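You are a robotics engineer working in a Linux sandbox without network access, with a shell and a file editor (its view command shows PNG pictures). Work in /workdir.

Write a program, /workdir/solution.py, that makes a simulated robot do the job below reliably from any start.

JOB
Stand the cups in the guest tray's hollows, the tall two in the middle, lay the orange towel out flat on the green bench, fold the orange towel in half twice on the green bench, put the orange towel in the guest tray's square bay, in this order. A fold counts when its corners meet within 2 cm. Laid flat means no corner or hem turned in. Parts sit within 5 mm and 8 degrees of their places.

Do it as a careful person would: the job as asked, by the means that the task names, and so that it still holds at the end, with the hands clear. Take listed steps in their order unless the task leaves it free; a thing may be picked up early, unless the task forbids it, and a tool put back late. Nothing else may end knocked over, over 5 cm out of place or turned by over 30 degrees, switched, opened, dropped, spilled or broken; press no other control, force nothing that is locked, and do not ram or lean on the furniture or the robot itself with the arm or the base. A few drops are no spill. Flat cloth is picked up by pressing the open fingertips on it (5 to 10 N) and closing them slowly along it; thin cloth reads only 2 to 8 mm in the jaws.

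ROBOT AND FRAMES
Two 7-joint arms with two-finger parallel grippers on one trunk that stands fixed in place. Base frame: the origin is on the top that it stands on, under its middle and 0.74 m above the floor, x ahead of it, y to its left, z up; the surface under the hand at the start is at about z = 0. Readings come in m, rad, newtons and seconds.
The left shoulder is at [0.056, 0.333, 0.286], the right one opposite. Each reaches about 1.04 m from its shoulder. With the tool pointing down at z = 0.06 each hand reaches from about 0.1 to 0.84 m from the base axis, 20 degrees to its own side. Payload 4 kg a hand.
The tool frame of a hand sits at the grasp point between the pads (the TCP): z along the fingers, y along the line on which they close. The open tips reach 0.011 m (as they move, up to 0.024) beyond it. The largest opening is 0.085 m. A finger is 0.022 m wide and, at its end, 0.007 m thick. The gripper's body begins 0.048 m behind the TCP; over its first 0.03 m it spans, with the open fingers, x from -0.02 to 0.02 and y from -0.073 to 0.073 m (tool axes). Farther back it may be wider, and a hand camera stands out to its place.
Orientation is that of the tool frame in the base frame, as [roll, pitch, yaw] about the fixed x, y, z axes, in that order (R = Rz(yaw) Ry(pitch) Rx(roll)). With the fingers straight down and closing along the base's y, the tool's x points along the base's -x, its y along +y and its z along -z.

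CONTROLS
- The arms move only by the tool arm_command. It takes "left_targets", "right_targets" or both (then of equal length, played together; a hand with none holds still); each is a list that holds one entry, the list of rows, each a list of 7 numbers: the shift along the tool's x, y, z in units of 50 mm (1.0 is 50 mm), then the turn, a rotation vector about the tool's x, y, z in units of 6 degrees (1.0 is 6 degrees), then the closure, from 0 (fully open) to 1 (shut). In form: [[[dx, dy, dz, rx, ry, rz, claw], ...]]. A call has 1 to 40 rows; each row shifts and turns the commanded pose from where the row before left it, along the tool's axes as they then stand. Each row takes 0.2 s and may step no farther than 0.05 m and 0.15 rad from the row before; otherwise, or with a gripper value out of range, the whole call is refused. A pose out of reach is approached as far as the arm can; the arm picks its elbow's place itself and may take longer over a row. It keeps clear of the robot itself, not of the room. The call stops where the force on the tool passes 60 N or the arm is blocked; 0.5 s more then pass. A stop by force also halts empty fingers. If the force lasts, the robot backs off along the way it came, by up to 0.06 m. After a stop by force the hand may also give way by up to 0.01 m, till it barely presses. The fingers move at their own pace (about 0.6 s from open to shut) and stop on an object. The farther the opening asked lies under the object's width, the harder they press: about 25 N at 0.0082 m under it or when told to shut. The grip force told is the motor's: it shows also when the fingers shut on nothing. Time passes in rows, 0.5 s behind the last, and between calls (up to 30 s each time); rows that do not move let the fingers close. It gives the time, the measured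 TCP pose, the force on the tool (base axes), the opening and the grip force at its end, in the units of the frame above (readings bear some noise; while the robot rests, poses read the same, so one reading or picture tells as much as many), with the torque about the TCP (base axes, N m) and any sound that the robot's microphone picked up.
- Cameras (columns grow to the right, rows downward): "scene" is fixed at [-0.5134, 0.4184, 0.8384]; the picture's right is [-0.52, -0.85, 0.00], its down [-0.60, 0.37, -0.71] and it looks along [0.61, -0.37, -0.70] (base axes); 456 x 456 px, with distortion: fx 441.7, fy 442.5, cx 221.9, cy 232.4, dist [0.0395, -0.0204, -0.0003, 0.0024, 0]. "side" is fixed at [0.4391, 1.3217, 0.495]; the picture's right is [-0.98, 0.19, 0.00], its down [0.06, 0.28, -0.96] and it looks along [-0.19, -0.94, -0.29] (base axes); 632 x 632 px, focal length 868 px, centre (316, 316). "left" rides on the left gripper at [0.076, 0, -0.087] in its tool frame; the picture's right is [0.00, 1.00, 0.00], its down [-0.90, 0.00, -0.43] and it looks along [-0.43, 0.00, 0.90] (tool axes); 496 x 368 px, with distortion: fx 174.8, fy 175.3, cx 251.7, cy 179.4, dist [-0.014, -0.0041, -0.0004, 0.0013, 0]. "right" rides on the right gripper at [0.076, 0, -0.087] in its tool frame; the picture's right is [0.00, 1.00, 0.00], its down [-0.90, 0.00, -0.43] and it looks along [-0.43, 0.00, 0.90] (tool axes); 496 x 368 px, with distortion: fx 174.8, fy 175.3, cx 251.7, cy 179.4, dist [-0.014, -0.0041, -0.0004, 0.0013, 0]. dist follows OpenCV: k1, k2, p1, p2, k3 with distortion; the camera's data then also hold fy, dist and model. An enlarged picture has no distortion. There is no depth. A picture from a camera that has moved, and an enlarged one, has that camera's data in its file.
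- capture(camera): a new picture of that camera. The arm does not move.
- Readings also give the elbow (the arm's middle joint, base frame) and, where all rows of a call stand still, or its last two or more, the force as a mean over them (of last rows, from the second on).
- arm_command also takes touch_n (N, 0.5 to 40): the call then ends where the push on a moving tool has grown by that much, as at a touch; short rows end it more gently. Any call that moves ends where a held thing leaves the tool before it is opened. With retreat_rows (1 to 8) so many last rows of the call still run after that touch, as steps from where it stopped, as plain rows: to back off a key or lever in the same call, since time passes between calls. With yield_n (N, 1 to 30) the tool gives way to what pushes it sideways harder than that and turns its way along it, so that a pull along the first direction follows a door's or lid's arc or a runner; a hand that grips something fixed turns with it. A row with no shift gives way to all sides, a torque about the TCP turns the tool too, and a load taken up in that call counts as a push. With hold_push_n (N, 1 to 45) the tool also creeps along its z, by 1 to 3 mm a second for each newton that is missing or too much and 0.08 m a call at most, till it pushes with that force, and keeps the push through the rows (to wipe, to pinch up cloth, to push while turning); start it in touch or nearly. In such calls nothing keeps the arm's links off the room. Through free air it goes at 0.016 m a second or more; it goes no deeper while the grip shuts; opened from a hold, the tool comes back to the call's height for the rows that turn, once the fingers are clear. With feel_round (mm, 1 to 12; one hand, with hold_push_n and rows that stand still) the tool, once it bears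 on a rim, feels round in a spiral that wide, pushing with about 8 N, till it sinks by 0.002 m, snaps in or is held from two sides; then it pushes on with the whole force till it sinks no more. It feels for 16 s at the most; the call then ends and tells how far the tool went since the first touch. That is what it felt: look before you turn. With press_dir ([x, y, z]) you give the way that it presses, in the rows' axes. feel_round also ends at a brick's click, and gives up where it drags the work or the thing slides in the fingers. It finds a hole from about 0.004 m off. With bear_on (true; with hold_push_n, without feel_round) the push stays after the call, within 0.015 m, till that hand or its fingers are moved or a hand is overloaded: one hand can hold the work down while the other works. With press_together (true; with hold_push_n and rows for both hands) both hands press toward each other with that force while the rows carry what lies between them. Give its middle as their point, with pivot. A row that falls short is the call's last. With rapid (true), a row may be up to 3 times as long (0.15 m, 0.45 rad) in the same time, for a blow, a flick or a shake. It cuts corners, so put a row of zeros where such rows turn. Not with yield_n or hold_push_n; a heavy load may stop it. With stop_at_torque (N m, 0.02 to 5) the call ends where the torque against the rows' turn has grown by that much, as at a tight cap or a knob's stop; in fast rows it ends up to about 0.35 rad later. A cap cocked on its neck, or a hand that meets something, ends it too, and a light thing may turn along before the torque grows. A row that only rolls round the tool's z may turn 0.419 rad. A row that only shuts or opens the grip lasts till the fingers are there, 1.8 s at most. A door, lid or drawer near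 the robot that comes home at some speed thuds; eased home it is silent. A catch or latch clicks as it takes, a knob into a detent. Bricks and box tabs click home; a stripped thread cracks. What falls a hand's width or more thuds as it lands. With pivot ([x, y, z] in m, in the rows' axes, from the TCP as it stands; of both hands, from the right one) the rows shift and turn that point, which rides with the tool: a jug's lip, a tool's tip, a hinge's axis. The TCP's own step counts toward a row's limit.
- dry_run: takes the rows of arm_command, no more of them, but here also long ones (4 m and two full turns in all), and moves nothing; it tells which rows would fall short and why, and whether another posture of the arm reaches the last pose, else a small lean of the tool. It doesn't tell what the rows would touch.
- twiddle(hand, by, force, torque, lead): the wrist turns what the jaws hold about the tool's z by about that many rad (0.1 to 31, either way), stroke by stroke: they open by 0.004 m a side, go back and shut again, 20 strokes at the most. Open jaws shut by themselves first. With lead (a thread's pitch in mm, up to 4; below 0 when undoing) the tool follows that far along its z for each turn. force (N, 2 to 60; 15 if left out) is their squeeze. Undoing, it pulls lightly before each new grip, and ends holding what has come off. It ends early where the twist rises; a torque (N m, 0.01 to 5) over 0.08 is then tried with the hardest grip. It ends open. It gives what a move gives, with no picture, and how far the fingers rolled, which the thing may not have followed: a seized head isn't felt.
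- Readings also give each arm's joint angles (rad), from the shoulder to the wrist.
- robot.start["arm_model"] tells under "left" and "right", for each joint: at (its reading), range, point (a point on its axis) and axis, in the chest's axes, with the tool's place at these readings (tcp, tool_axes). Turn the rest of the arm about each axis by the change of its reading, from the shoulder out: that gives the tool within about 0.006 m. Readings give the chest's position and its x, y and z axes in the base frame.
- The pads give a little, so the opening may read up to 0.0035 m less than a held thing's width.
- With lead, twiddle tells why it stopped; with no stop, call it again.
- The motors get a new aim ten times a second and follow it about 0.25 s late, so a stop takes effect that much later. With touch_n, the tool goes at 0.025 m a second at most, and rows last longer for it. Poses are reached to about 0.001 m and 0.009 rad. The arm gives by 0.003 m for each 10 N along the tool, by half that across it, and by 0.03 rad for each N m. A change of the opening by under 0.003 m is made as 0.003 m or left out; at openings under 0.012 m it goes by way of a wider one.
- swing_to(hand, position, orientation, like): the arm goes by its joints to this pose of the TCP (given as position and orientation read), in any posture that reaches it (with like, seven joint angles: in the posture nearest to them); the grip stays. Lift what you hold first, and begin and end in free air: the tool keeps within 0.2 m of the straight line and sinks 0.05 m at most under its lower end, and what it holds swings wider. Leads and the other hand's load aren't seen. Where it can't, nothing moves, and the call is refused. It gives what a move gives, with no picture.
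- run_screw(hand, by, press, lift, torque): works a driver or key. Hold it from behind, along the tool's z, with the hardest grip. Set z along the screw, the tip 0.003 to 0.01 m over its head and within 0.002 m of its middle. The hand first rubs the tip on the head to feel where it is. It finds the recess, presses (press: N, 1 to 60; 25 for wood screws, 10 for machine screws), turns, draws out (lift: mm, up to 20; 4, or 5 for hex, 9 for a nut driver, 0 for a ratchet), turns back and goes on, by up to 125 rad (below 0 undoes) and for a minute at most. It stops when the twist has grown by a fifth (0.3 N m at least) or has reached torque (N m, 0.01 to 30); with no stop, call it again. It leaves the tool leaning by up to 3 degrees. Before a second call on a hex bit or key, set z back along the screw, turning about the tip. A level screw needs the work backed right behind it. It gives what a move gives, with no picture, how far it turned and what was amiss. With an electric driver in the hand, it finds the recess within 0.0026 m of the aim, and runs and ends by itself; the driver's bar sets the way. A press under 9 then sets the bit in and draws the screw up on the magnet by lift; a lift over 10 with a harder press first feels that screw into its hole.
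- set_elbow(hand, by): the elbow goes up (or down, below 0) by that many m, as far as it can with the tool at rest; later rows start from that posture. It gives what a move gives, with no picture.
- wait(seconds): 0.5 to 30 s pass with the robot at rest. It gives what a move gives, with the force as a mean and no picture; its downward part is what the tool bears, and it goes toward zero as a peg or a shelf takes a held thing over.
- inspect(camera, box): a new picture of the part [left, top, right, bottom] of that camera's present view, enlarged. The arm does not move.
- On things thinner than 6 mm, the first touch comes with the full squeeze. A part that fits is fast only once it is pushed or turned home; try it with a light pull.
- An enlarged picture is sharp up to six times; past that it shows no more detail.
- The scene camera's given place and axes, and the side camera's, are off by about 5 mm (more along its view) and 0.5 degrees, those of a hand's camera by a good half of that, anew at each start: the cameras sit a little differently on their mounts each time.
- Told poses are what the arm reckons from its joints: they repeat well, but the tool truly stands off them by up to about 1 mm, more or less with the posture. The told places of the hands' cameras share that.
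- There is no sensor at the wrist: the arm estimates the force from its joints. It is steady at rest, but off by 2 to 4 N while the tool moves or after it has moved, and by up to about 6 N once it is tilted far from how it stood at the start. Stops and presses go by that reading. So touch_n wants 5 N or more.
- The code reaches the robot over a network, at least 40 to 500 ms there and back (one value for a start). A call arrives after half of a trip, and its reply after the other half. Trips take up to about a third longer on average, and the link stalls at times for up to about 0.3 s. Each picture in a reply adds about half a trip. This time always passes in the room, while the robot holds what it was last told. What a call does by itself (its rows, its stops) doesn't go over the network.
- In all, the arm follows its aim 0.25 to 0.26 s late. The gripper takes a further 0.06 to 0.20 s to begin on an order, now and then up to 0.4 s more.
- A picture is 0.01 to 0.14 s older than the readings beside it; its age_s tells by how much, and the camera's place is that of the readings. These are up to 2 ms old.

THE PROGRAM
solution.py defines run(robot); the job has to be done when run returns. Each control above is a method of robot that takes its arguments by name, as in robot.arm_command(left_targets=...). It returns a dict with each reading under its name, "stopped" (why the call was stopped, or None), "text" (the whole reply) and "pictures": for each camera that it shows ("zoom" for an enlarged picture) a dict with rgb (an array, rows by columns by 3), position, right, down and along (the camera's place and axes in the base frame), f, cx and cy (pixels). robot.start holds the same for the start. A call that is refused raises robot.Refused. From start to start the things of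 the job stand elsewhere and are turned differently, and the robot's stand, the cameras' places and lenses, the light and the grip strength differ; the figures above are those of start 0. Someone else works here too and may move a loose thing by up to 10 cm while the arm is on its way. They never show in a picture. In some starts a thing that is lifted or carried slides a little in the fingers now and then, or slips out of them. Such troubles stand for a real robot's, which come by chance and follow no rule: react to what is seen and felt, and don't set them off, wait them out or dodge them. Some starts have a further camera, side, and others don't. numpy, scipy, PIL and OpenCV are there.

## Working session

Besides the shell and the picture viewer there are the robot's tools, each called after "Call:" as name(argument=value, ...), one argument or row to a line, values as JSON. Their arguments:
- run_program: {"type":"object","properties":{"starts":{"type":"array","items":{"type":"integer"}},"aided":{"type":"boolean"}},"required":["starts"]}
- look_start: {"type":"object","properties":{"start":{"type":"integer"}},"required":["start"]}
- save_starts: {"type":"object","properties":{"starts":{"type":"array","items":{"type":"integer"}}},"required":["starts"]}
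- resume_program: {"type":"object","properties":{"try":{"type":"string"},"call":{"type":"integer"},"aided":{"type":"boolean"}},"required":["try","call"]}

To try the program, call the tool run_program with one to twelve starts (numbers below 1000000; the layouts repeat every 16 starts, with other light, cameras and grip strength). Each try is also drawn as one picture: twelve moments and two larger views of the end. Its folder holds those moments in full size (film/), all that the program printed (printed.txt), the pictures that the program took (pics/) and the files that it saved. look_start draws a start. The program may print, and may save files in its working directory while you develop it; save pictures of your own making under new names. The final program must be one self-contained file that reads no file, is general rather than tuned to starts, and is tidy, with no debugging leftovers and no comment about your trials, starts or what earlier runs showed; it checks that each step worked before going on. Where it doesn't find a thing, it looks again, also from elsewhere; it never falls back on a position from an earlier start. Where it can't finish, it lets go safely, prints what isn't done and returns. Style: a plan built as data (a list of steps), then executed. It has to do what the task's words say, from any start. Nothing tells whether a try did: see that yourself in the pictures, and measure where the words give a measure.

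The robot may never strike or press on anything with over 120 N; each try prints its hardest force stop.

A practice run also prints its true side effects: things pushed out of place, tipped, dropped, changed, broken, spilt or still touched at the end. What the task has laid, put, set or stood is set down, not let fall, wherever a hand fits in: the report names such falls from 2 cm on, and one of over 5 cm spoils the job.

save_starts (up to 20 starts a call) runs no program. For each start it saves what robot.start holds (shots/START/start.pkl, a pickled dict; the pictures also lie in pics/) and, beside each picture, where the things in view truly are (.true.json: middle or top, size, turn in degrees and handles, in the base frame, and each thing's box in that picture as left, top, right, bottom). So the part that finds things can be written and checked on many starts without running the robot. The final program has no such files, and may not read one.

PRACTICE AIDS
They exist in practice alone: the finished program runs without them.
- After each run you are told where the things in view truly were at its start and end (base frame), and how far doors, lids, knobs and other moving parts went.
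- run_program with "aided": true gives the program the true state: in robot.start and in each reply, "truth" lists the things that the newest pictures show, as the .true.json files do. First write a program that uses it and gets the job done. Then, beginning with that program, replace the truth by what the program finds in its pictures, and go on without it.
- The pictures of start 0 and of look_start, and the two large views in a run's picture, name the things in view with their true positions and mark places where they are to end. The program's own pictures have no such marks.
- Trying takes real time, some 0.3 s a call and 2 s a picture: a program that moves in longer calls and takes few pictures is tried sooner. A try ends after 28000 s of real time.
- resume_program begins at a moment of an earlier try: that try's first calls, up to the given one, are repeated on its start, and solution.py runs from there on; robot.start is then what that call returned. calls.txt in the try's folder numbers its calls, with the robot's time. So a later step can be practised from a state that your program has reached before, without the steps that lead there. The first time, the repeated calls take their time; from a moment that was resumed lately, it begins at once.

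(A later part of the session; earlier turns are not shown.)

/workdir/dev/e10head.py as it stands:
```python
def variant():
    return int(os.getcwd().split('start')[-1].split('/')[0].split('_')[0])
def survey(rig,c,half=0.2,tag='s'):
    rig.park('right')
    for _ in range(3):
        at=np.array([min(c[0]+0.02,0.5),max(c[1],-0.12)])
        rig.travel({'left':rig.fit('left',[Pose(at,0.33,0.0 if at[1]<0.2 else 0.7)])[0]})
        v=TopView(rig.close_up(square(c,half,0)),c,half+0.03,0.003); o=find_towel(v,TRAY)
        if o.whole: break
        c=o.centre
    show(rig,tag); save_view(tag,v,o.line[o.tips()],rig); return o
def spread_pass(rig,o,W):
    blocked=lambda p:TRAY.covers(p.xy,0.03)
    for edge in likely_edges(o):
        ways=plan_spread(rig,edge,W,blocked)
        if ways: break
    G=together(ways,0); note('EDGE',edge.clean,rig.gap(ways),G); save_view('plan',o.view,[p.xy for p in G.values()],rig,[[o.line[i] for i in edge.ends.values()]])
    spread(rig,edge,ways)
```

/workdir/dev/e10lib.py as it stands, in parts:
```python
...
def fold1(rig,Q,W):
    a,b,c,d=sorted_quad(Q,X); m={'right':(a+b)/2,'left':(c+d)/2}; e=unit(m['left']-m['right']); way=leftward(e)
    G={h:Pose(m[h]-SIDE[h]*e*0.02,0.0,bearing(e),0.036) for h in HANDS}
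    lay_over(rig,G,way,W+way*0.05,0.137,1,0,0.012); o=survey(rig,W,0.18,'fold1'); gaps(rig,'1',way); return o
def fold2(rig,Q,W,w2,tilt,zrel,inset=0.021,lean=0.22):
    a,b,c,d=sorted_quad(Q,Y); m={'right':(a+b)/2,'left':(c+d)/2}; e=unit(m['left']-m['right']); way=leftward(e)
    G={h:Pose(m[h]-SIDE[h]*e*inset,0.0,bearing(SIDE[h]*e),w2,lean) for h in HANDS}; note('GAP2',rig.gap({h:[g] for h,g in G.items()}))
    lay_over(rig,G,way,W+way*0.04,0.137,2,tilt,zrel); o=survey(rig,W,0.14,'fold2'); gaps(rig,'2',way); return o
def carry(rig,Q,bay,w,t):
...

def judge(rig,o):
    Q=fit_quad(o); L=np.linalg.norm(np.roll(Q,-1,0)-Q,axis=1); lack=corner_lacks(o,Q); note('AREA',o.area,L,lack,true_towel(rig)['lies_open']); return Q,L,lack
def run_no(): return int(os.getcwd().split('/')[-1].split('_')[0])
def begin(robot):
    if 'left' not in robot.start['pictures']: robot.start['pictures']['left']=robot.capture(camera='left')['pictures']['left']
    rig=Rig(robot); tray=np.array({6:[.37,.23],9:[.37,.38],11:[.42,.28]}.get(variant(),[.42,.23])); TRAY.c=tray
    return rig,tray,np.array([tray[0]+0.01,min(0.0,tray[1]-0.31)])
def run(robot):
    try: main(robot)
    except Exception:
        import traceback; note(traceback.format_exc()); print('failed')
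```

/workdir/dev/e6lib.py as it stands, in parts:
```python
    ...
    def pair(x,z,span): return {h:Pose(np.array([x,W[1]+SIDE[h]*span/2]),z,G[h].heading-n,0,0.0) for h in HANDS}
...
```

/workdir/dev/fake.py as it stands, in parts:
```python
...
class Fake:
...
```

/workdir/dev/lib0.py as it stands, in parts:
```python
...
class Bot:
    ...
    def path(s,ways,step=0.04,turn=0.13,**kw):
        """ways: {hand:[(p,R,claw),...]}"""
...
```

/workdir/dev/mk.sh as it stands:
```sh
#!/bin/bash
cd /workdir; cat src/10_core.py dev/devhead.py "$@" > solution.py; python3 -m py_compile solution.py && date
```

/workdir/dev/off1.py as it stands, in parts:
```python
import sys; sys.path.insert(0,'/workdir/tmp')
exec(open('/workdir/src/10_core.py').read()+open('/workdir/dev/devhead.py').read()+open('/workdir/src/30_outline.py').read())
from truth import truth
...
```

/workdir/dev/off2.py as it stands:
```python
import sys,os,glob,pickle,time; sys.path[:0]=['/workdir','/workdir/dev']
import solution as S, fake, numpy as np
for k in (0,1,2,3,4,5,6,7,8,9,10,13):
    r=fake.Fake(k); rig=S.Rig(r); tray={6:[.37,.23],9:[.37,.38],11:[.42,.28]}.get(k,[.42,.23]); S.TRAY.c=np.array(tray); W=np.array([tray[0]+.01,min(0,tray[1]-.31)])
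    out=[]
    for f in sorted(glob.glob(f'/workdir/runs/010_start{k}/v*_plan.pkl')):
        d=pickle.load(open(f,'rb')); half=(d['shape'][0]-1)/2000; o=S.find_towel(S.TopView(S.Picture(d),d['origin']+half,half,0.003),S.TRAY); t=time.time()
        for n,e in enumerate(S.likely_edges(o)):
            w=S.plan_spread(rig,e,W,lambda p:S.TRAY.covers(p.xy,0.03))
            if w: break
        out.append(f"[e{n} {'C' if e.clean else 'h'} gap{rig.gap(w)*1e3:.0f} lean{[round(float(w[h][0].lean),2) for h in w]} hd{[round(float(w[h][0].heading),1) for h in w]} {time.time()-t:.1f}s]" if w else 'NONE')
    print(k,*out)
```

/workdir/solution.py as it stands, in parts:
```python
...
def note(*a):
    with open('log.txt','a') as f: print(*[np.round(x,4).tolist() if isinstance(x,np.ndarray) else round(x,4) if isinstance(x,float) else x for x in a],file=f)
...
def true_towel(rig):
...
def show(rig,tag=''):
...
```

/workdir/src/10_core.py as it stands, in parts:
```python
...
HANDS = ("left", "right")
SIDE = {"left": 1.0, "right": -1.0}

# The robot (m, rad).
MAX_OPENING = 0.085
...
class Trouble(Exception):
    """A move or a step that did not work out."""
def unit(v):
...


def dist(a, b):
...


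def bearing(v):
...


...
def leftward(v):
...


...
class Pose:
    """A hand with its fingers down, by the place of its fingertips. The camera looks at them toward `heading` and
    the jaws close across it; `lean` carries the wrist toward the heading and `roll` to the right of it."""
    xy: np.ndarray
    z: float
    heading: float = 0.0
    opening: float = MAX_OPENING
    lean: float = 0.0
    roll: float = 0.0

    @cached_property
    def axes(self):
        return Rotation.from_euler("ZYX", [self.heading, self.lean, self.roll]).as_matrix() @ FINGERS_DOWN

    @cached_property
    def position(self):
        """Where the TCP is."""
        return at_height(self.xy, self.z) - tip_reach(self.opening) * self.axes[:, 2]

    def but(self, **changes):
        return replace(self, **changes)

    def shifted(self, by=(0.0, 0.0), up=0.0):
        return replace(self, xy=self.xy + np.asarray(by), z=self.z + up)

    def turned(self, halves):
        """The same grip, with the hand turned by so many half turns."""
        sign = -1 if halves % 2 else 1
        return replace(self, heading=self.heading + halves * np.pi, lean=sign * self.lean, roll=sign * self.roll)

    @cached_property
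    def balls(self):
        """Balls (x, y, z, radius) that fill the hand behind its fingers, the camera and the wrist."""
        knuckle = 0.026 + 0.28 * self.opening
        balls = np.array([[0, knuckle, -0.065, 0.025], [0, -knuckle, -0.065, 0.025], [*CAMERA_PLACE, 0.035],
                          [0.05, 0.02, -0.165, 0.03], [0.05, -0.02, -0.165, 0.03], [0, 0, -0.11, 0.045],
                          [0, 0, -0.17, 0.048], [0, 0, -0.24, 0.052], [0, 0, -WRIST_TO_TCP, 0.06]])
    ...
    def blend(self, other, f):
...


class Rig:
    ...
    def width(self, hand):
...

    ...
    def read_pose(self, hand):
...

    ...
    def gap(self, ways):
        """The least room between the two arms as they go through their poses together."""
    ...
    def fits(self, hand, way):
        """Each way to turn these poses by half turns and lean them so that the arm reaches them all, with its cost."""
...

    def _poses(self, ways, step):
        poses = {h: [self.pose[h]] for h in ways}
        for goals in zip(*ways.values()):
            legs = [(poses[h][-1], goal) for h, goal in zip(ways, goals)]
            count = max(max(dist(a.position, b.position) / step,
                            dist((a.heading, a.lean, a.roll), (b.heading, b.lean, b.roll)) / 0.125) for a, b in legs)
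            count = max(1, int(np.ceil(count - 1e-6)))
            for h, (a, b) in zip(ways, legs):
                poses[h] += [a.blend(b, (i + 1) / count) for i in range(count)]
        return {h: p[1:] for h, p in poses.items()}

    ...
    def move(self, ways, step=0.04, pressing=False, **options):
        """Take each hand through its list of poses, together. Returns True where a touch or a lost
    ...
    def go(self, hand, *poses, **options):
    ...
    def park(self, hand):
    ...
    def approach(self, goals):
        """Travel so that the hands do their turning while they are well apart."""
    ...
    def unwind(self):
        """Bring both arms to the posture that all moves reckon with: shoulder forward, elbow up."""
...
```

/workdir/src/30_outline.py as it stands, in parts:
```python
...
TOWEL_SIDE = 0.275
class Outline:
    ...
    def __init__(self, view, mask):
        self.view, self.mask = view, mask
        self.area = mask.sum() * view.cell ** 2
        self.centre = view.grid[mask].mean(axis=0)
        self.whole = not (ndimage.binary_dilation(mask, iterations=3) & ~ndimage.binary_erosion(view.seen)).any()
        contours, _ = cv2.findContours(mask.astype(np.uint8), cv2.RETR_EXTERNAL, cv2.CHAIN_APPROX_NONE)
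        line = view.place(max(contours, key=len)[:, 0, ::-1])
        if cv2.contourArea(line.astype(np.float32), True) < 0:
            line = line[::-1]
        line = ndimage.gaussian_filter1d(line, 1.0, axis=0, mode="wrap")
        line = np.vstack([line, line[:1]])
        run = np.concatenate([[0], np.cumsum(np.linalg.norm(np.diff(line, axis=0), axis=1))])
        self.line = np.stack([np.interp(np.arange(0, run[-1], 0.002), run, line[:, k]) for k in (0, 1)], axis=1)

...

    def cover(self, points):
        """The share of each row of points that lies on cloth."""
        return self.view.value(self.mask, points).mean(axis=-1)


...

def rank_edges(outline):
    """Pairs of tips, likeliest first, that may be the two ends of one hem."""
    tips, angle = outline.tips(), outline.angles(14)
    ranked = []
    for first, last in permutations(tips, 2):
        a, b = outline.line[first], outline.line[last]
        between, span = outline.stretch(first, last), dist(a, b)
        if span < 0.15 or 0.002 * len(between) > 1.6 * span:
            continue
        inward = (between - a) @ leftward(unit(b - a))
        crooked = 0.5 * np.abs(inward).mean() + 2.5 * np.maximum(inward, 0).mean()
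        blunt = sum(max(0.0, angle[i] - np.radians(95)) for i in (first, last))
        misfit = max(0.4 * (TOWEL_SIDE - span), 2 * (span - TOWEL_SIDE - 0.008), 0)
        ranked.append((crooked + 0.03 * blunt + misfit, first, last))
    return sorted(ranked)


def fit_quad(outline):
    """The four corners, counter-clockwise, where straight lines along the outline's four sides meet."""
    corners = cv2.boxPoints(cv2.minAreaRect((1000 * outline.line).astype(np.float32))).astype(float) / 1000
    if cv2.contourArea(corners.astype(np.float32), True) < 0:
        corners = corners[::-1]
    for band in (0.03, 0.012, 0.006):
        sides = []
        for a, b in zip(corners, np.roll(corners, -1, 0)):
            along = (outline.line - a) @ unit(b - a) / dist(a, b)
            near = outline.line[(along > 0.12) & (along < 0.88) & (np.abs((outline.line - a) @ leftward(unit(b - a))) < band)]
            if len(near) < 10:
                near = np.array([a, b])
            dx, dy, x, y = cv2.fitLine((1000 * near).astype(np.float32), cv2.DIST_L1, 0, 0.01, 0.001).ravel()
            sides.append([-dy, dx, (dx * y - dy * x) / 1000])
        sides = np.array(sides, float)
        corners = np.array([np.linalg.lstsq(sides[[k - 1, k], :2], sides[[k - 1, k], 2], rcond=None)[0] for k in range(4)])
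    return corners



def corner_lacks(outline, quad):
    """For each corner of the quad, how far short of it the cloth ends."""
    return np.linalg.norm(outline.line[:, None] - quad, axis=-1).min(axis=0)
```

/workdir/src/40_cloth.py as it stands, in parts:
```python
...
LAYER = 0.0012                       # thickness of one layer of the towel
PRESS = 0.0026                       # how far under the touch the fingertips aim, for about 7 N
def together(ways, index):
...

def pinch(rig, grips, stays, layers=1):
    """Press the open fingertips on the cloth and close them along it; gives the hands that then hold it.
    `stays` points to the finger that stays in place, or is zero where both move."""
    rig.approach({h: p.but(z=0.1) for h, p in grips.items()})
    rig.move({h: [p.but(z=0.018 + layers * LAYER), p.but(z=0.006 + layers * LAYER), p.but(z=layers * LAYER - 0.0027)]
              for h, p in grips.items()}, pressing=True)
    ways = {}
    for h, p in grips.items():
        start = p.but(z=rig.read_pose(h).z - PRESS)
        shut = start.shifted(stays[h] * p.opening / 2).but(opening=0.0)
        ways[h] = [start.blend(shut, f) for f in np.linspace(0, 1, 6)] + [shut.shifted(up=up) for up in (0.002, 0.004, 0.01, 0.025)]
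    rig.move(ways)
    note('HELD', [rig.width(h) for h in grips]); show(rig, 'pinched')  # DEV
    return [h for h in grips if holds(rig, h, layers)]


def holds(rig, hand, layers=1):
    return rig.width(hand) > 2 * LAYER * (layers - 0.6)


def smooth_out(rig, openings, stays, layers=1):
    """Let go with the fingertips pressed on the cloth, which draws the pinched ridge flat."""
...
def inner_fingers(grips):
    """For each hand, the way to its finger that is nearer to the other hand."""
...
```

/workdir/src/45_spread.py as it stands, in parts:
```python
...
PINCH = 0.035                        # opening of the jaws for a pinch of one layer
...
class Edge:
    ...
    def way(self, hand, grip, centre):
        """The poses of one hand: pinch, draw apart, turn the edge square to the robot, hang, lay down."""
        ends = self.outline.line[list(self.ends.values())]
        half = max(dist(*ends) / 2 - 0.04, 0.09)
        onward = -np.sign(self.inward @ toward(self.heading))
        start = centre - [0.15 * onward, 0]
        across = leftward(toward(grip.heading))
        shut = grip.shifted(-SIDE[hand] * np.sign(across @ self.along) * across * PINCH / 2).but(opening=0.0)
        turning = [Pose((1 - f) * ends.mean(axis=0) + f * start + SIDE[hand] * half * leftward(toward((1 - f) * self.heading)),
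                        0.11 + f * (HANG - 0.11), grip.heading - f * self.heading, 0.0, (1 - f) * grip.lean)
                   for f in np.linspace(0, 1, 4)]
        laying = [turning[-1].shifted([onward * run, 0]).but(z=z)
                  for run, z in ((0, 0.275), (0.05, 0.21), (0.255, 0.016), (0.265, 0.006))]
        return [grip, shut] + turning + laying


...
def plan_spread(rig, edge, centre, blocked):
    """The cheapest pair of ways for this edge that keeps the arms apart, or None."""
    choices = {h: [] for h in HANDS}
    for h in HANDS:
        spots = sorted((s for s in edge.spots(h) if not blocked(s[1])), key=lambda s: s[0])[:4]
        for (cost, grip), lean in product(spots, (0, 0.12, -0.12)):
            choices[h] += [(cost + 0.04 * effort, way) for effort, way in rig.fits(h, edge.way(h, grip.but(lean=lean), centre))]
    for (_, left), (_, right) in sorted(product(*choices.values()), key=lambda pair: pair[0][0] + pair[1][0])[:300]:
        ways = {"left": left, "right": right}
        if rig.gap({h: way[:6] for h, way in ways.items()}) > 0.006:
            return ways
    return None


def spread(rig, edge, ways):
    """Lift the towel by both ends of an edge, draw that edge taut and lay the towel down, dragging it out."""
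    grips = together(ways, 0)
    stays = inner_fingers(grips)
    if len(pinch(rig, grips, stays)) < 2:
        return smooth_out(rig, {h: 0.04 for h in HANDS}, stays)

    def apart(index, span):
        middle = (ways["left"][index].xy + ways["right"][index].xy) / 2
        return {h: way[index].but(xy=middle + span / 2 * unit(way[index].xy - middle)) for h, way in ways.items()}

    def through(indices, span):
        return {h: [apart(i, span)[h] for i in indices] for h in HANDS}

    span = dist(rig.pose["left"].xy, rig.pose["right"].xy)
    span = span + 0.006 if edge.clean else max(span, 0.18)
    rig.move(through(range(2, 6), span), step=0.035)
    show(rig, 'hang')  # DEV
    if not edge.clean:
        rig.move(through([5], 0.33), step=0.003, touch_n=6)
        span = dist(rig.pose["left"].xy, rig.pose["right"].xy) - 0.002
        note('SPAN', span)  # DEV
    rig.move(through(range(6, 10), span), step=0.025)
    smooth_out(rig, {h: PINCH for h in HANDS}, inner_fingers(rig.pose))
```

```bash
cd /workdir && python3 - <<'EOF'
s=open('src/30_outline.py').read()
s=s.replace('''    def cover(self, points):''','''    @cached_property
    def quad(self):
        return fit_quad(self.line)

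    @cached_property
    def corners(self):
        """The points of the outline that are nearest to the quad's corners."""
        return self.line[np.linalg.norm(self.line[:, None] - self.quad, axis=-1).argmin(axis=0)]

    @property
    def sides(self):
        return np.linalg.norm(np.roll(self.corners, -1, 0) - self.corners, axis=1)

    @property
    def lacks(self):
        """For each corner of the quad, how far short of it the cloth ends."""
        return np.linalg.norm(self.corners - self.quad, axis=1)

    def cover(self, points):''')
a=s.index('def fit_quad('); 
s=s[:a]+s[a:s.index('\n\n\n\ndef corner_lacks')].replace('(outline)','(line)').replace('outline.line','line').replace("along the outline's four sides","along an outline's four sides")+'\n'
s=s.replace("        self.area = mask.sum()","        self.area = mask.sum()")
open('src/30_outline.py','w').write(s)

s=open('src/45_spread.py').read()
a=s.index("    span = dist(rig.pose[\"left\"].xy, rig.pose[\"right\"].xy)\n    span = span + 0.006")
s=s[:a]+'''    span = dist(rig.pose["left"].xy, rig.pose["right"].xy)
    span = span + 0.006 if edge.clean else max(span, 0.18)
    rig.move(through(range(2, 6), span), step=0.035)
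    show(rig, 'hang')  # DEV
    if not edge.clean and all(holds(rig, h) for h in HANDS):
        rig.move(through([5], 0.29), step=0.003, touch_n=6)
        span = dist(rig.pose["left"].xy, rig.pose["right"].xy) - 0.002
        note('SPAN', span)  # DEV
    holding = [h for h in HANDS if holds(rig, h)]
    if len(holding) == 2:
        rig.move(through(range(6, 10), span), step=0.025)
        smooth_out(rig, {h: PINCH for h in HANDS}, inner_fingers(rig.pose))
    elif holding:
        rig.park(OTHER[holding[0]])
        rig.go(holding[0], *through(range(6, 10), 0.001)[holding[0]], step=0.025)
        smooth_out(rig, {holding[0]: PINCH}, {holding[0]: np.zeros(2)})


def stretch(rig, first, second, by):
    """Press a fingertip on the towel at each of two places and slide them apart, which draws out the folds between."""
    places = dict(zip(("right", "left"), sorted((first, second), key=lambda p: p[1] + 0.6 * p[0])))
    tips = {h: Pose(places[h], 0.0, 0.0, 0.012) for h in HANDS}
    tips = together(rig.fit_both({h: [p, p.shifted(by * unit(p.xy - places[OTHER[h]]))] for h, p in tips.items()}), 0)
    down = press_on(rig, tips, 1, 0.002)
    apart = {h: p.shifted(by * unit(p.xy - places[OTHER[h]])) for h, p in down.items()}
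    rig.move({h: [down[h].blend(p, f) for f in np.linspace(0, 1, 7)] + [p] + [p.shifted(up=up) for up in (0.004, 0.02, 0.08)]
              for h, p in apart.items()})


def stretch_side(rig, outline, side):
    a, b = outline.quad[side], outline.quad[(side + 1) % 4]
    along = unit(b - a)
    stretch(rig, a + 0.032 * along + 0.025 * leftward(along), b - 0.032 * along + 0.025 * leftward(along),
            (TOWEL_SIDE - outline.sides[side]) / 2 + 0.006)
'''
s=s.replace("((0, 0.275), (0.05, 0.21), (0.255, 0.016), (0.265, 0.006))","((0, 0.275), (0.05, 0.21), (0.265, 0.016), (0.285, 0.006))").replace("centre - [0.15 * onward, 0]","centre - [0.165 * onward, 0]")
open('src/45_spread.py','w').write(s)

s=open('src/40_cloth.py').read()
a=s.index("def pinch("); b=s.index("def holds(")
s=s[:a]+'''def press_on(rig, poses, layers, depth):
    """Bring the fingertips down on so many layers of cloth; gives the poses that press `depth` under the touch."""
    rig.approach({h: p.but(z=0.1) for h, p in poses.items()})
    rig.move({h: [p.but(z=layers * LAYER + above) for above in (0.018, 0.006, -0.0027)] for h, p in poses.items()}, pressing=True)
    return {h: p.but(z=rig.read_pose(h).z - depth) for h, p in poses.items()}


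def pinch(rig, grips, stays, layers=1):
    """Press the open fingertips on the cloth and close them along it; gives the hands that then hold it.
    `stays` points to the finger that stays in place, or is zero where both move."""
    ways = {}
    for h, start in press_on(rig, grips, layers, PRESS).items():
        shut = start.shifted(stays[h] * start.opening / 2).but(opening=0.0)
        ways[h] = [start.blend(shut, f) for f in np.linspace(0, 1, 6)] + [shut.shifted(up=up) for up in (0.002, 0.004, 0.01, 0.025)]
    rig.move(ways)
    note('HELD', [rig.width(h) for h in grips]); show(rig, 'pinched')  # DEV
    return [h for h in grips if holds(rig, h, layers)]


'''+s[b:]
open('src/40_cloth.py','w').write(s)

s=open('src/10_core.py').read()
s=s.replace('SIDE = {"left": 1.0, "right": -1.0}\n','SIDE = {"left": 1.0, "right": -1.0}\nOTHER = {"left": "right", "right": "left"}\n')
s=s.replace('''    def _poses(self''','''    def easiest_pair(self, choices):
        """Of each hand's (cost, poses), the cheapest two that keep the arms apart, or None."""
        pairs = sorted(product(choices["left"], choices["right"]), key=lambda pair: pair[0][0] + pair[1][0])
        ways = ({"left": left[1], "right": right[1]} for left, right in pairs[:300])
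        return next((way for way in ways if self.gap(way) > 0.006), None)

    def fit_both(self, ways):
        fitted = self.easiest_pair({h: list(self.fits(h, way)) for h, way in ways.items()})
        if fitted is None:
            raise Trouble("the two hands do not fit there")
        return fitted

    def _poses(self''',1)
open('src/10_core.py','w').write(s)
s=open('src/45_spread.py').read()
a=s.index("    for (_, left), (_, right) in sorted("); b=s.index("\n\ndef spread(")
s=s[:a]+"    return rig.easiest_pair(choices)\n"+s[b:]
open('src/45_spread.py','w').write(s)

s=open('dev/e10lib.py').read()
s=s.replace("inset=0.021,lean=0.22","inset=0.017,lean=-0.07").replace("G={h:Pose(m[h]-SIDE[h]*e*inset,0.0,bearing(SIDE[h]*e),w2,lean) for h in HANDS}","G=together(rig.fit_both({h:[Pose(m[h]-SIDE[h]*e*inset,0.0,bearing(-SIDE[h]*e),w2,lean)] for h in HANDS}),0)")
a=s.index("def judge("); b=s.index("def run_no")
s=s[:a]+'''def judge(rig,o): note('AREA',o.area,o.sides,o.lacks,true_towel(rig)['lies_open'])
def flatten(rig,o,W,N=9):
    st=0
    for k in range(N):
        near=o.area>0.067 and o.lacks.max()<0.016
        if near and o.lacks.max()<0.009 and o.area>0.072 and o.sides.min()>(0.263 if st<2 else 0.259): return o
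        if near and st<3: note('IRON'); stretch_side(rig,o,o.sides.argmin()); st+=1
        else: spread_pass(rig,o,W); st=0
        o=survey(rig,W); judge(rig,o)
'''+s[b:]
s=s.replace("min(0.0,tray[1]-0.31)","min(0.0,tray[1]-0.32)")
open('dev/e10lib.py','w').write(s)
EOF
cat > dev/e12.py <<'EOF'
def main(robot):
    rig,tray,W=begin(robot); K=variant(); rig.unwind()
    o=flatten(rig,survey(rig,np.array(true_towel(rig)['centre'][:2]),0.16),W); Q=o.quad
    w2,tilt,zrel=[(0.045,0,0.012),(0.06,0,0.014),(0.045,0.6,0.012),(0.06,0.6,0.014)][K%4]; w,t=[(0.085,0),(0.065,0),(0.085,1)][(K//4)%3]; note('VAR',K,w2,tilt,zrel,w,t)
    C=np.array(true_towel(rig)['own_corners'])[:,:2]; off=C.mean(0)-Q.mean(0); note('OFF',off)
    o=fold1(rig,Q+off,W); o=fold2(rig,o.quad+off,W,w2,tilt,zrel); note('QUAD',o.quad); carry(rig,o.quad+off,tray+[0.032,0],w,t)
EOF
dev/mk.sh src/30_outline.py src/40_cloth.py src/45_spread.py dev/e10head.py dev/e10lib.py dev/e12.py; python3 dev/off2.py | cut -c1-60 | paste - - ; python3 - <<'EOF'
import sys,os; sys.path[:0]=['/workdir','/workdir/dev']
import solution,fake,glob,pickle
os.makedirs('/workdir/tmp/fk_start5',exist_ok=True); os.chdir('/workdir/tmp/fk_start5'); open('log.txt','w')
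R='/workdir/runs/'
v=[R+'012_start5/v01_s.pkl',R+'012_start5/v03_s.pkl']+sorted(glob.glob(R+'013_start5/v*.pkl'))+glob.glob(R+'011_start5/v*fold2.pkl')+glob.glob(R+'011_start5/v*bay.pkl')
r=fake.Fake(5,v); r.start['truth']=r.st['truth']=[pickle.load(open(v[0],'rb'))['truth']]
solution.run(r); os.system("grep -v '^  t\\|^TOWEL\\|^GAPS\\|^HELD\\|^EDGE' log.txt | cut -c1-200")
EOF
```

```text
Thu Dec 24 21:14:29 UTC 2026
0 [e0 h gap9 lean[0.0, 0.0] hd[1.3, -1.3] 0.1s] [e0 h gap15 	1 [e0 h gap7 lean[0.0, -0.16] hd[1.3, -1.6] 0.1s]
2 [e0 h gap10 lean[0.0, 0.0] hd[-0.5, -0.5] 0.1s] [e0 C gap6	3 [e0 h gap20 lean[0.05, 0.0] hd[1.6, -1.1] 0.1s] [e0 C gap6
4 [e0 h gap11 lean[0.0, 0.12] hd[-0.6, -0.9] 0.1s] [e0 C gap	5 [e0 h gap7 lean[0.0, 0.12] hd[-0.5, -1.3] 0.1s] [e0 h gap7
6 [e0 h gap10 lean[0.0, 0.0] hd[2.4, -0.7] 0.1s] [e0 C gap61	7 [e0 h gap17 lean[0.16, 0.12] hd[2.5, -1.4] 0.1s] [e0 h gap
8 [e0 h gap7 lean[0.0, -0.12] hd[1.5, -1.1] 0.1s] [e0 C gap5	9 [e0 h gap11 lean[0.0, 0.0] hd[2.1, -1.1] 0.1s] [e0 C gap61
10 [e0 h gap19 lean[0.0, 0.0] hd[2.3, -1.3] 0.1s] [e0 C gap5	13 [e0 h gap18 lean[0.12, 0.0] hd[1.0, -1.6] 0.1s] [e0 C gap
SPAN 0.2069
AREA 0.0587 [0.267, 0.1777, 0.2707, 0.2507] [0.0026, 0.0027, 0.0058, 0.0015] 0.78
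AREA 0.071 [0.2628, 0.2484, 0.2505, 0.2678] [0.0047, 0.0083, 0.0118, 0.0064] 0.94
IRON
AREA 0.0721 [0.2634, 0.2638, 0.2523, 0.2678] [0.0036, 0.0069, 0.0074, 0.0039] 0.96
IRON
AREA 0.074 [0.2632, 0.2639, 0.2702, 0.2687] [0.0043, 0.0036, 0.0044, 0.0031] 0.98
VAR 5 0.06 0 0.014 0.065 0
OFF [-0.0013, 0.0029]
GAP2 0.03
QUAD [[0.291, -0.1522], [0.5664, -0.1568], [0.5735, -0.0222], [0.2977, -0.015]]
BAY [0.452, 0.23] [0.432, -0.085, 0.003]
```

Call:
run_program(
  starts=[0,1,2,3,4,5,6,7,8,9,10,11],
  aided=true,
)

```text
start 0: the program ran to its end; ended at 228 s after 82 calls; force stops 0; side effects: none; picture: runs/015_start0/film.png
truly, at the start (base frame, m): low tasting cup middle [0.213, 0.237, 0.014], turned -147.0 degrees; tall aroma cup middle [0.025, 0.18, 0.025], turned -79.0 degrees; tall aroma cup middle [0.1, 0.132, 0.025], turned 3.0 degrees; low tasting cup middle [0.183, 0.085, 0.014], turned -44.0 degrees; orange towel middle [0.408, -0.195, 0.019], its own corners [[0.423, -0.109, 0.002], [0.378, -0.175, 0.001], [0.329, -0.248, 0.001], [0.531, -0.185, 0.01]], 24% lying open; green bench top [0.345, -0.195, 0.0], turned -90.0 degrees; guest tray's square bay top [0.452, 0.23, 0.006], turned -90.0 degrees; guest tray middle [0.42, 0.23, 0.009], turned -90.0 degrees; red tape gun middle [0.254, 0.552, 0.029], turned 5.0 degrees
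truly, at the end (base frame, m): low tasting cup middle [0.213, 0.237, 0.014], turned -147.0 degrees; tall aroma cup middle [0.025, 0.18, 0.025], turned -79.0 degrees; tall aroma cup middle [0.1, 0.132, 0.025], turned 3.0 degrees; low tasting cup middle [0.183, 0.085, 0.014], turned -44.0 degrees; orange towel middle [0.429, -0.093, 0.002], its own corners [[0.292, 0.044, 0.001], [0.291, -0.223, 0.001], [0.56, -0.23, 0.004], [0.557, 0.033, 0.003]], 97% lying open; green bench top [0.345, -0.195, 0.0], turned -90.0 degrees; guest tray's square bay top [0.452, 0.23, 0.006], turned -90.0 degrees; folded teal t-shirt middle [0.33, -0.61, 0.031], turned -89.0 degrees; folded teal t-shirt middle [0.34, -0.606, 0.01], turned -91.0 degrees; teal t-shirt middle [0.629, -0.624, 0.032], its own corners (two of the hem, then the upper outer ends) [[0.611, -0.685, 0.007], [0.605, -0.625, 0.006], [0.609, -0.542, 0.006], [0.662, -0.693, 0.006]], the middle of its top edge [0.649, -0.57, 0.011], 22% lying open; bamboo basket middle [0.62, -0.63, 0.03], turned -90.0 degrees
failed

start 1: the program ran to its end; ended at 176 s after 59 calls; force stops 0; side effects: none; picture: runs/015_start1/film.png
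truly, at the start (base frame, m): low tasting cup middle [0.133, 0.248, 0.014], turned -149.0 degrees; tall aroma cup middle [0.181, -0.034, 0.025], turned 55.0 degrees; tall aroma cup middle [0.242, 0.065, 0.025], turned -85.0 degrees; low tasting cup middle [0.092, 0.129, 0.014], turned 173.0 degrees; orange towel middle [0.336, -0.192, 0.019], its own corners [[0.345, -0.106, 0.002], [0.309, -0.172, 0.001], [0.254, -0.239, 0.002], [0.456, -0.179, 0.016]], 23% lying open; green bench top [0.345, -0.195, 0.0], turned -90.0 degrees; guest tray's square bay top [0.452, 0.23, 0.006], turned -90.0 degrees; guest tray middle [0.42, 0.23, 0.009], turned -90.0 degrees; red tape gun middle [0.254, 0.552, 0.029], turned 5.0 degrees
truly, at the end (base frame, m): low tasting cup middle [0.133, 0.248, 0.014], turned -149.0 degrees; tall aroma cup middle [0.181, -0.034, 0.025], turned 55.0 degrees; tall aroma cup middle [0.242, 0.065, 0.025], turned -85.0 degrees; low tasting cup middle [0.092, 0.129, 0.014], turned 173.0 degrees; orange towel middle [0.457, 0.232, 0.015], its own corners [[0.525, 0.214, 0.007], [0.512, 0.197, 0.007], [0.526, 0.174, 0.023], [0.513, 0.191, 0.01]], 25% lying open; green bench top [0.345, -0.195, 0.0], turned -90.0 degrees; guest tray's square bay top [0.452, 0.23, 0.006], turned -90.0 degrees; folded teal t-shirt middle [0.33, -0.61, 0.031], turned -89.0 degrees; guest tray middle [0.42, 0.23, 0.009], turned -90.0 degrees; folded teal t-shirt middle [0.34, -0.606, 0.01], turned -91.0 degrees; teal t-shirt middle [0.629, -0.624, 0.032], its own corners (two of the hem, then the upper outer ends) [[0.611, -0.685, 0.007], [0.605, -0.625, 0.006], [0.609, -0.542, 0.006], [0.662, -0.693, 0.006]], the middle of its top edge [0.649, -0.57, 0.011], 22%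 lying open; bamboo basket middle [0.62, -0.63, 0.03], turned -90.0 degrees; red tape gun middle [0.254, 0.552, 0.029], turned 5.0 degrees

start 2: the program ran to its end; ended at 154 s after 45 calls; force stops 0; side effects: guest towel is still touched; picture: runs/015_start2/film.png
truly, at the start (base frame, m): low tasting cup middle [0.198, 0.125, 0.014], turned -149.0 degrees; tall aroma cup middle [0.091, 0.174, 0.025], turned 32.0 degrees; tall aroma cup middle [0.287, 0.072, 0.025], turned 93.0 degrees; low tasting cup middle [0.204, 0.282, 0.014], turned 76.0 degrees; orange towel middle [0.385, -0.156, 0.018], its own corners [[0.338, -0.055, 0.001], [0.353, -0.145, 0.001], [0.357, -0.294, 0.002], [0.469, -0.095, 0.021]], 23% lying open; green bench top [0.345, -0.195, 0.0], turned -90.0 degrees; guest tray's square bay top [0.452, 0.23, 0.006], turned -90.0 degrees; guest tray middle [0.42, 0.23, 0.009], turned -90.0 degrees; red tape gun middle [0.254, 0.552, 0.029], turned 5.0 degrees
truly, at the end (base frame, m): low tasting cup middle [0.198, 0.125, 0.014], turned -149.0 degrees; tall aroma cup middle [0.091, 0.174, 0.025], turned 32.0 degrees; tall aroma cup middle [0.285, 0.078, 0.025], turned 104.0 degrees; low tasting cup middle [0.204, 0.282, 0.014], turned 76.0 degrees; orange towel middle [0.46, -0.092, 0.013], its own corners [[0.511, -0.151, 0.001], [0.492, -0.163, 0.001], [0.526, -0.167, 0.025], [0.523, -0.148, 0.003]], 24% lying open; green bench top [0.345, -0.195, 0.0], turned -90.0 degrees; guest tray's square bay top [0.452, 0.23, 0.006], turned -90.0 degrees; guest tray middle [0.42, 0.23, 0.009], turned -90.0 degrees
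failed

start 3: the program ran to its end; ended at 142 s after 43 calls; force stops 0; side effects: guest towel is still touched; picture: runs/015_start3/film.png
truly, at the start (base frame, m): low tasting cup middle [0.157, 0.306, 0.014], turned 104.0 degrees; tall aroma cup middle [0.23, 0.166, 0.025], turned 24.0 degrees; tall aroma cup middle [0.235, 0.059, 0.025], turned -28.0 degrees; low tasting cup middle [0.072, 0.091, 0.014], turned -93.0 degrees; orange towel middle [0.428, -0.257, 0.017], its own corners [[0.43, -0.169, 0.003], [0.402, -0.239, 0.001], [0.343, -0.33, 0.004], [0.536, -0.221, 0.013]], 25% lying open; green bench top [0.345, -0.195, 0.0], turned -90.0 degrees; guest tray's square bay top [0.452, 0.23, 0.006], turned -90.0 degrees; guest tray middle [0.42, 0.23, 0.009], turned -90.0 degrees; red tape gun middle [0.253, 0.552, 0.029], turned 5.0 degrees; leaflet middle [0.603, 0.775, 0.133], turned -90.0 degrees
truly, at the end (base frame, m): low tasting cup middle [0.157, 0.306, 0.014], turned 104.0 degrees; tall aroma cup middle [0.23, 0.166, 0.025], turned 24.0 degrees; tall aroma cup middle [0.235, 0.059, 0.025], turned -28.0 degrees; low tasting cup middle [0.072, 0.091, 0.014], turned -93.0 degrees; orange towel middle [0.447, -0.079, 0.016], its own corners [[0.485, -0.138, 0.001], [0.487, -0.158, 0.008], [0.518, -0.117, 0.009], [0.516, -0.099, 0.006]], 22% lying open; green bench top [0.345, -0.195, 0.0], turned -90.0 degrees; guest tray's square bay top [0.452, 0.23, 0.006], turned -90.0 degrees; guest tray middle [0.42, 0.23, 0.009], turned -90.0 degrees
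failed

start 4: the program ran to its end; ended at 157 s after 57 calls; force stops 0; side effects: none; picture: runs/015_start4/film.png
truly, at the start (base frame, m): low tasting cup middle [0.155, 0.342, 0.014], turned 88.0 degrees; tall aroma cup middle [0.181, 0.006, 0.025], turned 109.0 degrees; tall aroma cup middle [0.198, 0.269, 0.025], turned -162.0 degrees; low tasting cup middle [0.084, 0.056, 0.014], turned 172.0 degrees; orange towel middle [0.407, -0.25, 0.018], its own corners [[0.402, -0.143, 0.001], [0.374, -0.229, 0.001], [0.336, -0.345, 0.019], [0.503, -0.209, 0.019]], 24% lying open; green bench top [0.345, -0.195, 0.0], turned -90.0 degrees; guest tray's square bay top [0.452, 0.23, 0.006], turned -90.0 degrees; guest tray middle [0.42, 0.23, 0.009], turned -90.0 degrees; red tape gun middle [0.253, 0.552, 0.029], turned 5.0 degrees
truly, at the end (base frame, m): low tasting cup middle [0.155, 0.342, 0.014], turned 88.0 degrees; tall aroma cup middle [0.181, 0.006, 0.025], turned 109.0 degrees; tall aroma cup middle [0.198, 0.269, 0.025], turned -162.0 degrees; low tasting cup middle [0.084, 0.056, 0.014], turned 172.0 degrees; orange towel middle [0.437, 0.206, 0.018], its own corners [[0.514, 0.216, 0.007], [0.389, 0.077, 0.025], [0.503, 0.164, 0.007], [0.515, 0.2, 0.007]], 30% lying open; green bench top [0.345, -0.195, 0.0], turned -90.0 degrees; guest tray's square bay top [0.452, 0.23, 0.006], turned -90.0 degrees; folded teal t-shirt middle [0.33, -0.61, 0.031], turned -89.0 degrees; folded teal t-shirt middle [0.34, -0.606, 0.01], turned -91.0 degrees; guest tray middle [0.42, 0.23, 0.009], turned -90.0 degrees; teal t-shirt middle [0.629, -0.624, 0.032], its own corners (two of the hem, then the upper outer ends) [[0.611, -0.685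, 0.007], [0.606, -0.625, 0.006], [0.609, -0.542, 0.006], [0.662, -0.693, 0.006]], the middle of its top edge [0.649, -0.57, 0.011], 22% lying open; bamboo basket middle [0.62, -0.63, 0.03], turned -90.0 degrees; red tape gun middle [0.253, 0.552, 0.029], turned 5.0 degrees

start 5: the program ran to its end; ended at 167 s after 57 calls; force stops 0; side effects: none; picture: runs/015_start5/film.png
truly, at the start (base frame, m): low tasting cup middle [0.167, 0.231, 0.014], turned -67.0 degrees; tall aroma cup middle [0.241, 0.295, 0.025], turned -156.0 degrees; tall aroma cup middle [0.087, 0.063, 0.025], turned 104.0 degrees; low tasting cup middle [0.18, 0.015, 0.014], turned -177.0 degrees; orange towel middle [0.436, -0.2, 0.017], its own corners [[0.408, -0.12, 0.002], [0.406, -0.193, 0.001], [0.377, -0.263, 0.002], [0.547, -0.145, 0.017]], 24% lying open; green bench top [0.345, -0.195, 0.0], turned -90.0 degrees; guest tray's square bay top [0.452, 0.23, 0.006], turned -90.0 degrees; guest tray middle [0.42, 0.23, 0.009], turned -90.0 degrees; red tape gun middle [0.253, 0.552, 0.029], turned 5.0 degrees
truly, at the end (base frame, m): low tasting cup middle [0.167, 0.231, 0.014], turned -67.0 degrees; tall aroma cup middle [0.241, 0.295, 0.025], turned -156.0 degrees; tall aroma cup middle [0.087, 0.063, 0.025], turned 104.0 degrees; low tasting cup middle [0.18, 0.015, 0.014], turned -177.0 degrees; orange towel middle [0.446, 0.195, 0.018], its own corners [[0.512, 0.21, 0.007], [0.384, 0.088, 0.039], [0.518, 0.183, 0.007], [0.508, 0.19, 0.017]], 27% lying open; green bench top [0.345, -0.195, 0.0], turned -90.0 degrees; guest tray's square bay top [0.452, 0.23, 0.006], turned -90.0 degrees; folded teal t-shirt middle [0.33, -0.61, 0.031],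 turned -89.0 degrees; folded teal t-shirt middle [0.34, -0.606, 0.01], turned -91.0 degrees; guest tray middle [0.42, 0.23, 0.009], turned -90.0 degrees; teal t-shirt middle [0.629, -0.624, 0.032], its own corners (two of the hem, then the upper outer ends) [[0.611, -0.685, 0.007], [0.606, -0.625, 0.006], [0.609, -0.542, 0.006], [0.662, -0.693, 0.006]], the middle of its top edge [0.649, -0.57, 0.011], 22% lying open; bamboo basket middle [0.62, -0.63, 0.03], turned -90.0 degrees; red tape gun middle [0.253, 0.552, 0.029], turned 5.0 degrees

start 6: the program ran to its end; ended at 124 s after 44 calls; force stops 0; side effects: guest towel is still touched; picture: runs/015_start6/film.png
truly, at the start (base frame, m): low tasting cup middle [0.107, -0.014, 0.014], turned 161.0 degrees; tall aroma cup middle [0.186, 0.227, 0.025], turned 178.0 degrees; tall aroma cup middle [0.198, 0.129, 0.025], turned 159.0 degrees; low tasting cup middle [0.073, 0.232, 0.014], turned -43.0 degrees; orange towel middle [0.369, -0.172, 0.018], its own corners [[0.337, -0.09, 0.007], [0.342, -0.167, 0.001], [0.315, -0.268, 0.002], [0.453, -0.103, 0.011]], 24% lying open; green bench top [0.295, -0.195, 0.0], turned -90.0 degrees; guest tray's square bay top [0.402, 0.23, 0.006], turned -90.0 degrees; guest tray middle [0.37, 0.23, 0.009], turned -90.0 degrees
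truly, at the end (base frame, m): low tasting cup middle [0.107, -0.014, 0.014], turned 161.0 degrees; tall aroma cup middle [0.186, 0.227, 0.025], turned 178.0 degrees; tall aroma cup middle [0.198, 0.129, 0.025], turned 159.0 degrees; low tasting cup middle [0.073, 0.232, 0.014], turned -43.0 degrees; orange towel middle [0.412, -0.093, 0.016], its own corners [[0.464, -0.157, 0.001], [0.409, -0.168, 0.001], [0.48, -0.165, 0.003], [0.477, -0.158, 0.002]], 23% lying open; green bench top [0.295, -0.195, 0.0], turned -90.0 degrees; guest tray's square bay top [0.402, 0.23, 0.006], turned -90.0 degrees; guest tray middle [0.37, 0.23, 0.009], turned -90.0 degrees
failed

start 7: the program ran to its end; ended at 137 s after 44 calls; force stops 0; side effects: guest towel is still touched; picture: runs/015_start7/film.png
truly, at the start (base frame, m): low tasting cup middle [0.118, 0.148, 0.014], turned 64.0 degrees; tall aroma cup middle [0.139, 0.065, 0.025], turned -74.0 degrees; tall aroma cup middle [0.193, 0.358, 0.025], turned 88.0 degrees; low tasting cup middle [0.233, 0.195, 0.014], turned 130.0 degrees; orange towel middle [0.408, -0.29, 0.015], its own corners [[0.433, -0.204, 0.003], [0.386, -0.268, 0.001], [0.307, -0.343, 0.002], [0.514, -0.266, 0.001]], 25% lying open; green bench top [0.345, -0.195, 0.0], turned -90.0 degrees; guest tray's square bay top [0.452, 0.23, 0.006], turned -90.0 degrees; guest tray middle [0.42, 0.23, 0.009], turned -90.0 degrees; red tape gun middle [0.253, 0.552, 0.029], turned 5.0 degrees
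truly, at the end (base frame, m): low tasting cup middle [0.118, 0.148, 0.014], turned 64.0 degrees; tall aroma cup middle [0.139, 0.065, 0.025], turned -74.0 degrees; tall aroma cup middle [0.193, 0.358, 0.025], turned 88.0 degrees; low tasting cup middle [0.233, 0.195, 0.014], turned 130.0 degrees; orange towel middle [0.454, -0.083, 0.015], its own corners [[0.484, -0.134, 0.003], [0.492, -0.151, 0.007], [0.529, -0.141, 0.01], [0.492, -0.127, 0.001]], 23% lying open; green bench top [0.345, -0.195, 0.0], turned -90.0 degrees; guest tray's square bay top [0.452, 0.23, 0.006], turned -90.0 degrees; guest tray middle [0.42, 0.23, 0.009], turned -90.0 degrees
failed

start 8: the program ran to its end; ended at 169 s after 57 calls; force stops 0; side effects: none; picture: runs/015_start8/film.png
truly, at the start (base frame, m): low tasting cup middle [0.143, 0.087, 0.014], turned -16.0 degrees; tall aroma cup middle [0.12, 0.219, 0.025], turned -80.0 degrees; tall aroma cup middle [0.179, -0.005, 0.025], turned 155.0 degrees; low tasting cup middle [0.161, 0.307, 0.014], turned 129.0 degrees; orange towel middle [0.356, -0.185, 0.018], its own corners [[0.305, -0.062, 0.001], [0.328, -0.16, 0.001], [0.296, -0.224, 0.001], [0.478, -0.173, 0.006]], 25% lying open; green bench top [0.345, -0.195, 0.0], turned -90.0 degrees; guest tray's square bay top [0.452, 0.23, 0.006], turned -90.0 degrees; guest tray middle [0.42, 0.23, 0.009], turned -90.0 degrees; red tape gun middle [0.254, 0.552, 0.029], turned 5.0 degrees
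truly, at the end (base frame, m): low tasting cup middle [0.143, 0.087, 0.014], turned -16.0 degrees; tall aroma cup middle [0.12, 0.219, 0.025], turned -80.0 degrees; tall aroma cup middle [0.179, -0.005, 0.025], turned 155.0 degrees; low tasting cup middle [0.161, 0.307, 0.014], turned 129.0 degrees; orange towel middle [0.459, 0.232, 0.014], its own corners [[0.491, 0.207, 0.007], [0.503, 0.163, 0.007], [0.527, 0.166, 0.008], [0.5, 0.199, 0.007]], 25% lying open; green bench top [0.345, -0.195, 0.0], turned -90.0 degrees; guest tray's square bay top [0.452, 0.23, 0.006], turned -90.0 degrees; folded teal t-shirt middle [0.33, -0.61, 0.031], turned -89.0 degrees; folded teal t-shirt middle [0.34, -0.606, 0.01], turned -91.0 degrees; guest tray middle [0.42, 0.23, 0.009], turned -90.0 degrees; teal t-shirt middle [0.629, -0.624, 0.032], its own corners (two of the hem, then the upper outer ends) [[0.611, -0.685, 0.007], [0.605, -0.625, 0.006], [0.609, -0.542, 0.006], [0.662, -0.693, 0.006]], the middle of its top edge [0.649, -0.57, 0.011], 22% lying open; bamboo basket middle [0.62, -0.63, 0.03], turned -90.0 degrees; red tape gun middle [0.254, 0.552, 0.029], turned 5.0 degrees

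start 9: the program ran to its end; ended at 174 s after 58 calls; force stops 0; side effects: none; picture: runs/015_start9/film.png
truly, at the start (base frame, m): low tasting cup middle [0.191, 0.261, 0.014], turned -74.0 degrees; tall aroma cup middle [0.0, 0.462, 0.025], turned 96.0 degrees; tall aroma cup middle [0.106, 0.231, 0.025], turned -10.0 degrees; low tasting cup middle [0.168, 0.39, 0.014], turned 50.0 degrees; orange towel middle [0.414, -0.021, 0.017], its own corners [[0.418, 0.065, 0.002], [0.388, -0.004, 0.001], [0.332, -0.101, 0.004], [0.522, 0.005, 0.018]], 23% lying open; green bench top [0.295, -0.045, 0.0], turned -90.0 degrees; guest tray's square bay top [0.402, 0.38, 0.006], turned -90.0 degrees; red tape gun middle [0.204, 0.702, 0.029], turned 5.0 degrees; guest tray middle [0.37, 0.38, 0.009], turned -90.0 degrees; leaflet middle [0.554, 0.925, 0.133], turned -90.0 degrees
truly, at the end (base frame, m): low tasting cup middle [0.191, 0.261, 0.014], turned -74.0 degrees; tall aroma cup middle [0.0, 0.462, 0.025], turned 96.0 degrees; tall aroma cup middle [0.106, 0.231, 0.025], turned -10.0 degrees; low tasting cup middle [0.168, 0.39, 0.014], turned 50.0 degrees; orange towel middle [0.413, 0.385, 0.016], its own corners [[0.414, 0.353, 0.007], [0.454, 0.333, 0.016], [0.486, 0.326, 0.009], [0.433, 0.355, 0.007]], 25% lying open; green bench top [0.295, -0.045, 0.0], turned -90.0 degrees; guest tray's square bay top [0.402, 0.38, 0.006], turned -90.0 degrees; folded teal t-shirt middle [0.28, -0.46, 0.031], turned -89.0 degrees; folded teal t-shirt middle [0.29, -0.456, 0.01], turned -91.0 degrees; guest tray middle [0.37, 0.38, 0.009], turned -90.0 degrees; teal t-shirt middle [0.579, -0.474, 0.032], its own corners (two of the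 hem, then the upper outer ends) [[0.561, -0.535, 0.007], [0.555, -0.475, 0.006], [0.559, -0.392, 0.006], [0.612, -0.543, 0.006]], the middle of its top edge [0.599, -0.42, 0.011], 22% lying open; bamboo basket middle [0.57, -0.48, 0.03], turned -90.0 degrees; red tape gun middle [0.204, 0.702, 0.029], turned 5.0 degrees

start 10: the program ran to its end; ended at 126 s after 44 calls; force stops 0; side effects: guest towel is still touched; picture: runs/015_start10/film.png
truly, at the start (base frame, m): low tasting cup middle [0.24, 0.305, 0.014], turned 94.0 degrees; tall aroma cup middle [0.233, 0.245, 0.025], turned -179.0 degrees; tall aroma cup middle [0.215, 0.121, 0.025], turned -152.0 degrees; low tasting cup middle [0.048, 0.151, 0.014], turned 37.0 degrees; orange towel middle [0.375, -0.149, 0.015], its own corners [[0.401, -0.065, 0.002], [0.353, -0.127, 0.001], [0.272, -0.215, 0.001], [0.48, -0.139, 0.002]], 24% lying open; green bench top [0.345, -0.195, 0.0], turned -90.0 degrees; guest tray's square bay top [0.452, 0.23, 0.006], turned -90.0 degrees; guest tray middle [0.42, 0.23, 0.009], turned -90.0 degrees
truly, at the end (base frame, m): low tasting cup middle [0.24, 0.305, 0.014], turned 94.0 degrees; tall aroma cup middle [0.233, 0.245, 0.025], turned -179.0 degrees; tall aroma cup middle [0.215, 0.121, 0.025], turned -152.0 degrees; low tasting cup middle [0.048, 0.151, 0.014], turned 37.0 degrees; orange towel middle [0.457, -0.074, 0.014], its own corners [[0.471, -0.087, 0.001], [0.494, -0.126, 0.001], [0.528, -0.156, 0.005], [0.495, -0.125, 0.001]], 28% lying open; green bench top [0.345, -0.195, 0.0], turned -90.0 degrees; guest tray's square bay top [0.452, 0.23, 0.006], turned -90.0 degrees; guest tray middle [0.42, 0.23, 0.009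], turned -90.0 degrees
failed

start 11: the program ran to its end; ended at 190 s after 55 calls; force stops 0; side effects: guest towel is still touched; picture: runs/015_start11/film.png
truly, at the start (base frame, m): low tasting cup middle [0.223, 0.268, 0.014], turned 44.0 degrees; tall aroma cup middle [0.183, 0.14, 0.025], turned 34.0 degrees; tall aroma cup middle [0.124, 0.246, 0.025], turned -144.0 degrees; low tasting cup middle [0.176, 0.352, 0.014], turned 161.0 degrees; orange towel middle [0.395, -0.206, 0.016], its own corners [[0.389, -0.121, 0.002], [0.363, -0.194, 0.001], [0.32, -0.302, 0.004], [0.495, -0.159, 0.002]], 25% lying open; green bench top [0.345, -0.145, 0.0], turned -90.0 degrees; guest tray's square bay top [0.452, 0.28, 0.006], turned -90.0 degrees; guest tray middle [0.42, 0.28, 0.009], turned -90.0 degrees; red tape gun middle [0.254, 0.602, 0.029], turned 5.0 degrees
truly, at the end (base frame, m): low tasting cup middle [0.223, 0.268, 0.014], turned 44.0 degrees; tall aroma cup middle [0.183, 0.14, 0.025], turned 34.0 degrees; tall aroma cup middle [0.124, 0.246, 0.025], turned -144.0 degrees; low tasting cup middle [0.176, 0.352, 0.014], turned 161.0 degrees; orange towel middle [0.445, 0.168, 0.068], its own corners [[0.45, 0.111, 0.028], [0.45, 0.104, 0.027], [0.485, 0.122, 0.048], [0.453, 0.114, 0.033]], 11% lying open; green bench top [0.345, -0.145, 0.0], turned -90.0 degrees; guest tray's square bay top [0.452, 0.28, 0.006], turned -90.0 degrees; guest tray middle [0.42, 0.28, 0.009], turned -90.0 degrees; folded teal t-shirt middle [0.33, -0.56, 0.031], turned -89.0 degrees; folded teal t-shirt middle [0.34, -0.556, 0.01], turned -91.0 degrees; teal t-shirt middle [0.629, -0.574, 0.032], its own corners (two of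 the hem, then the upper outer ends) [[0.611, -0.635, 0.007], [0.605, -0.575, 0.006], [0.609, -0.492, 0.006], [0.662, -0.643, 0.006]], the middle of its top edge [0.649, -0.52, 0.011], 22% lying open; bamboo basket middle [0.62, -0.58, 0.03], turned -90.0 degrees
failed
```

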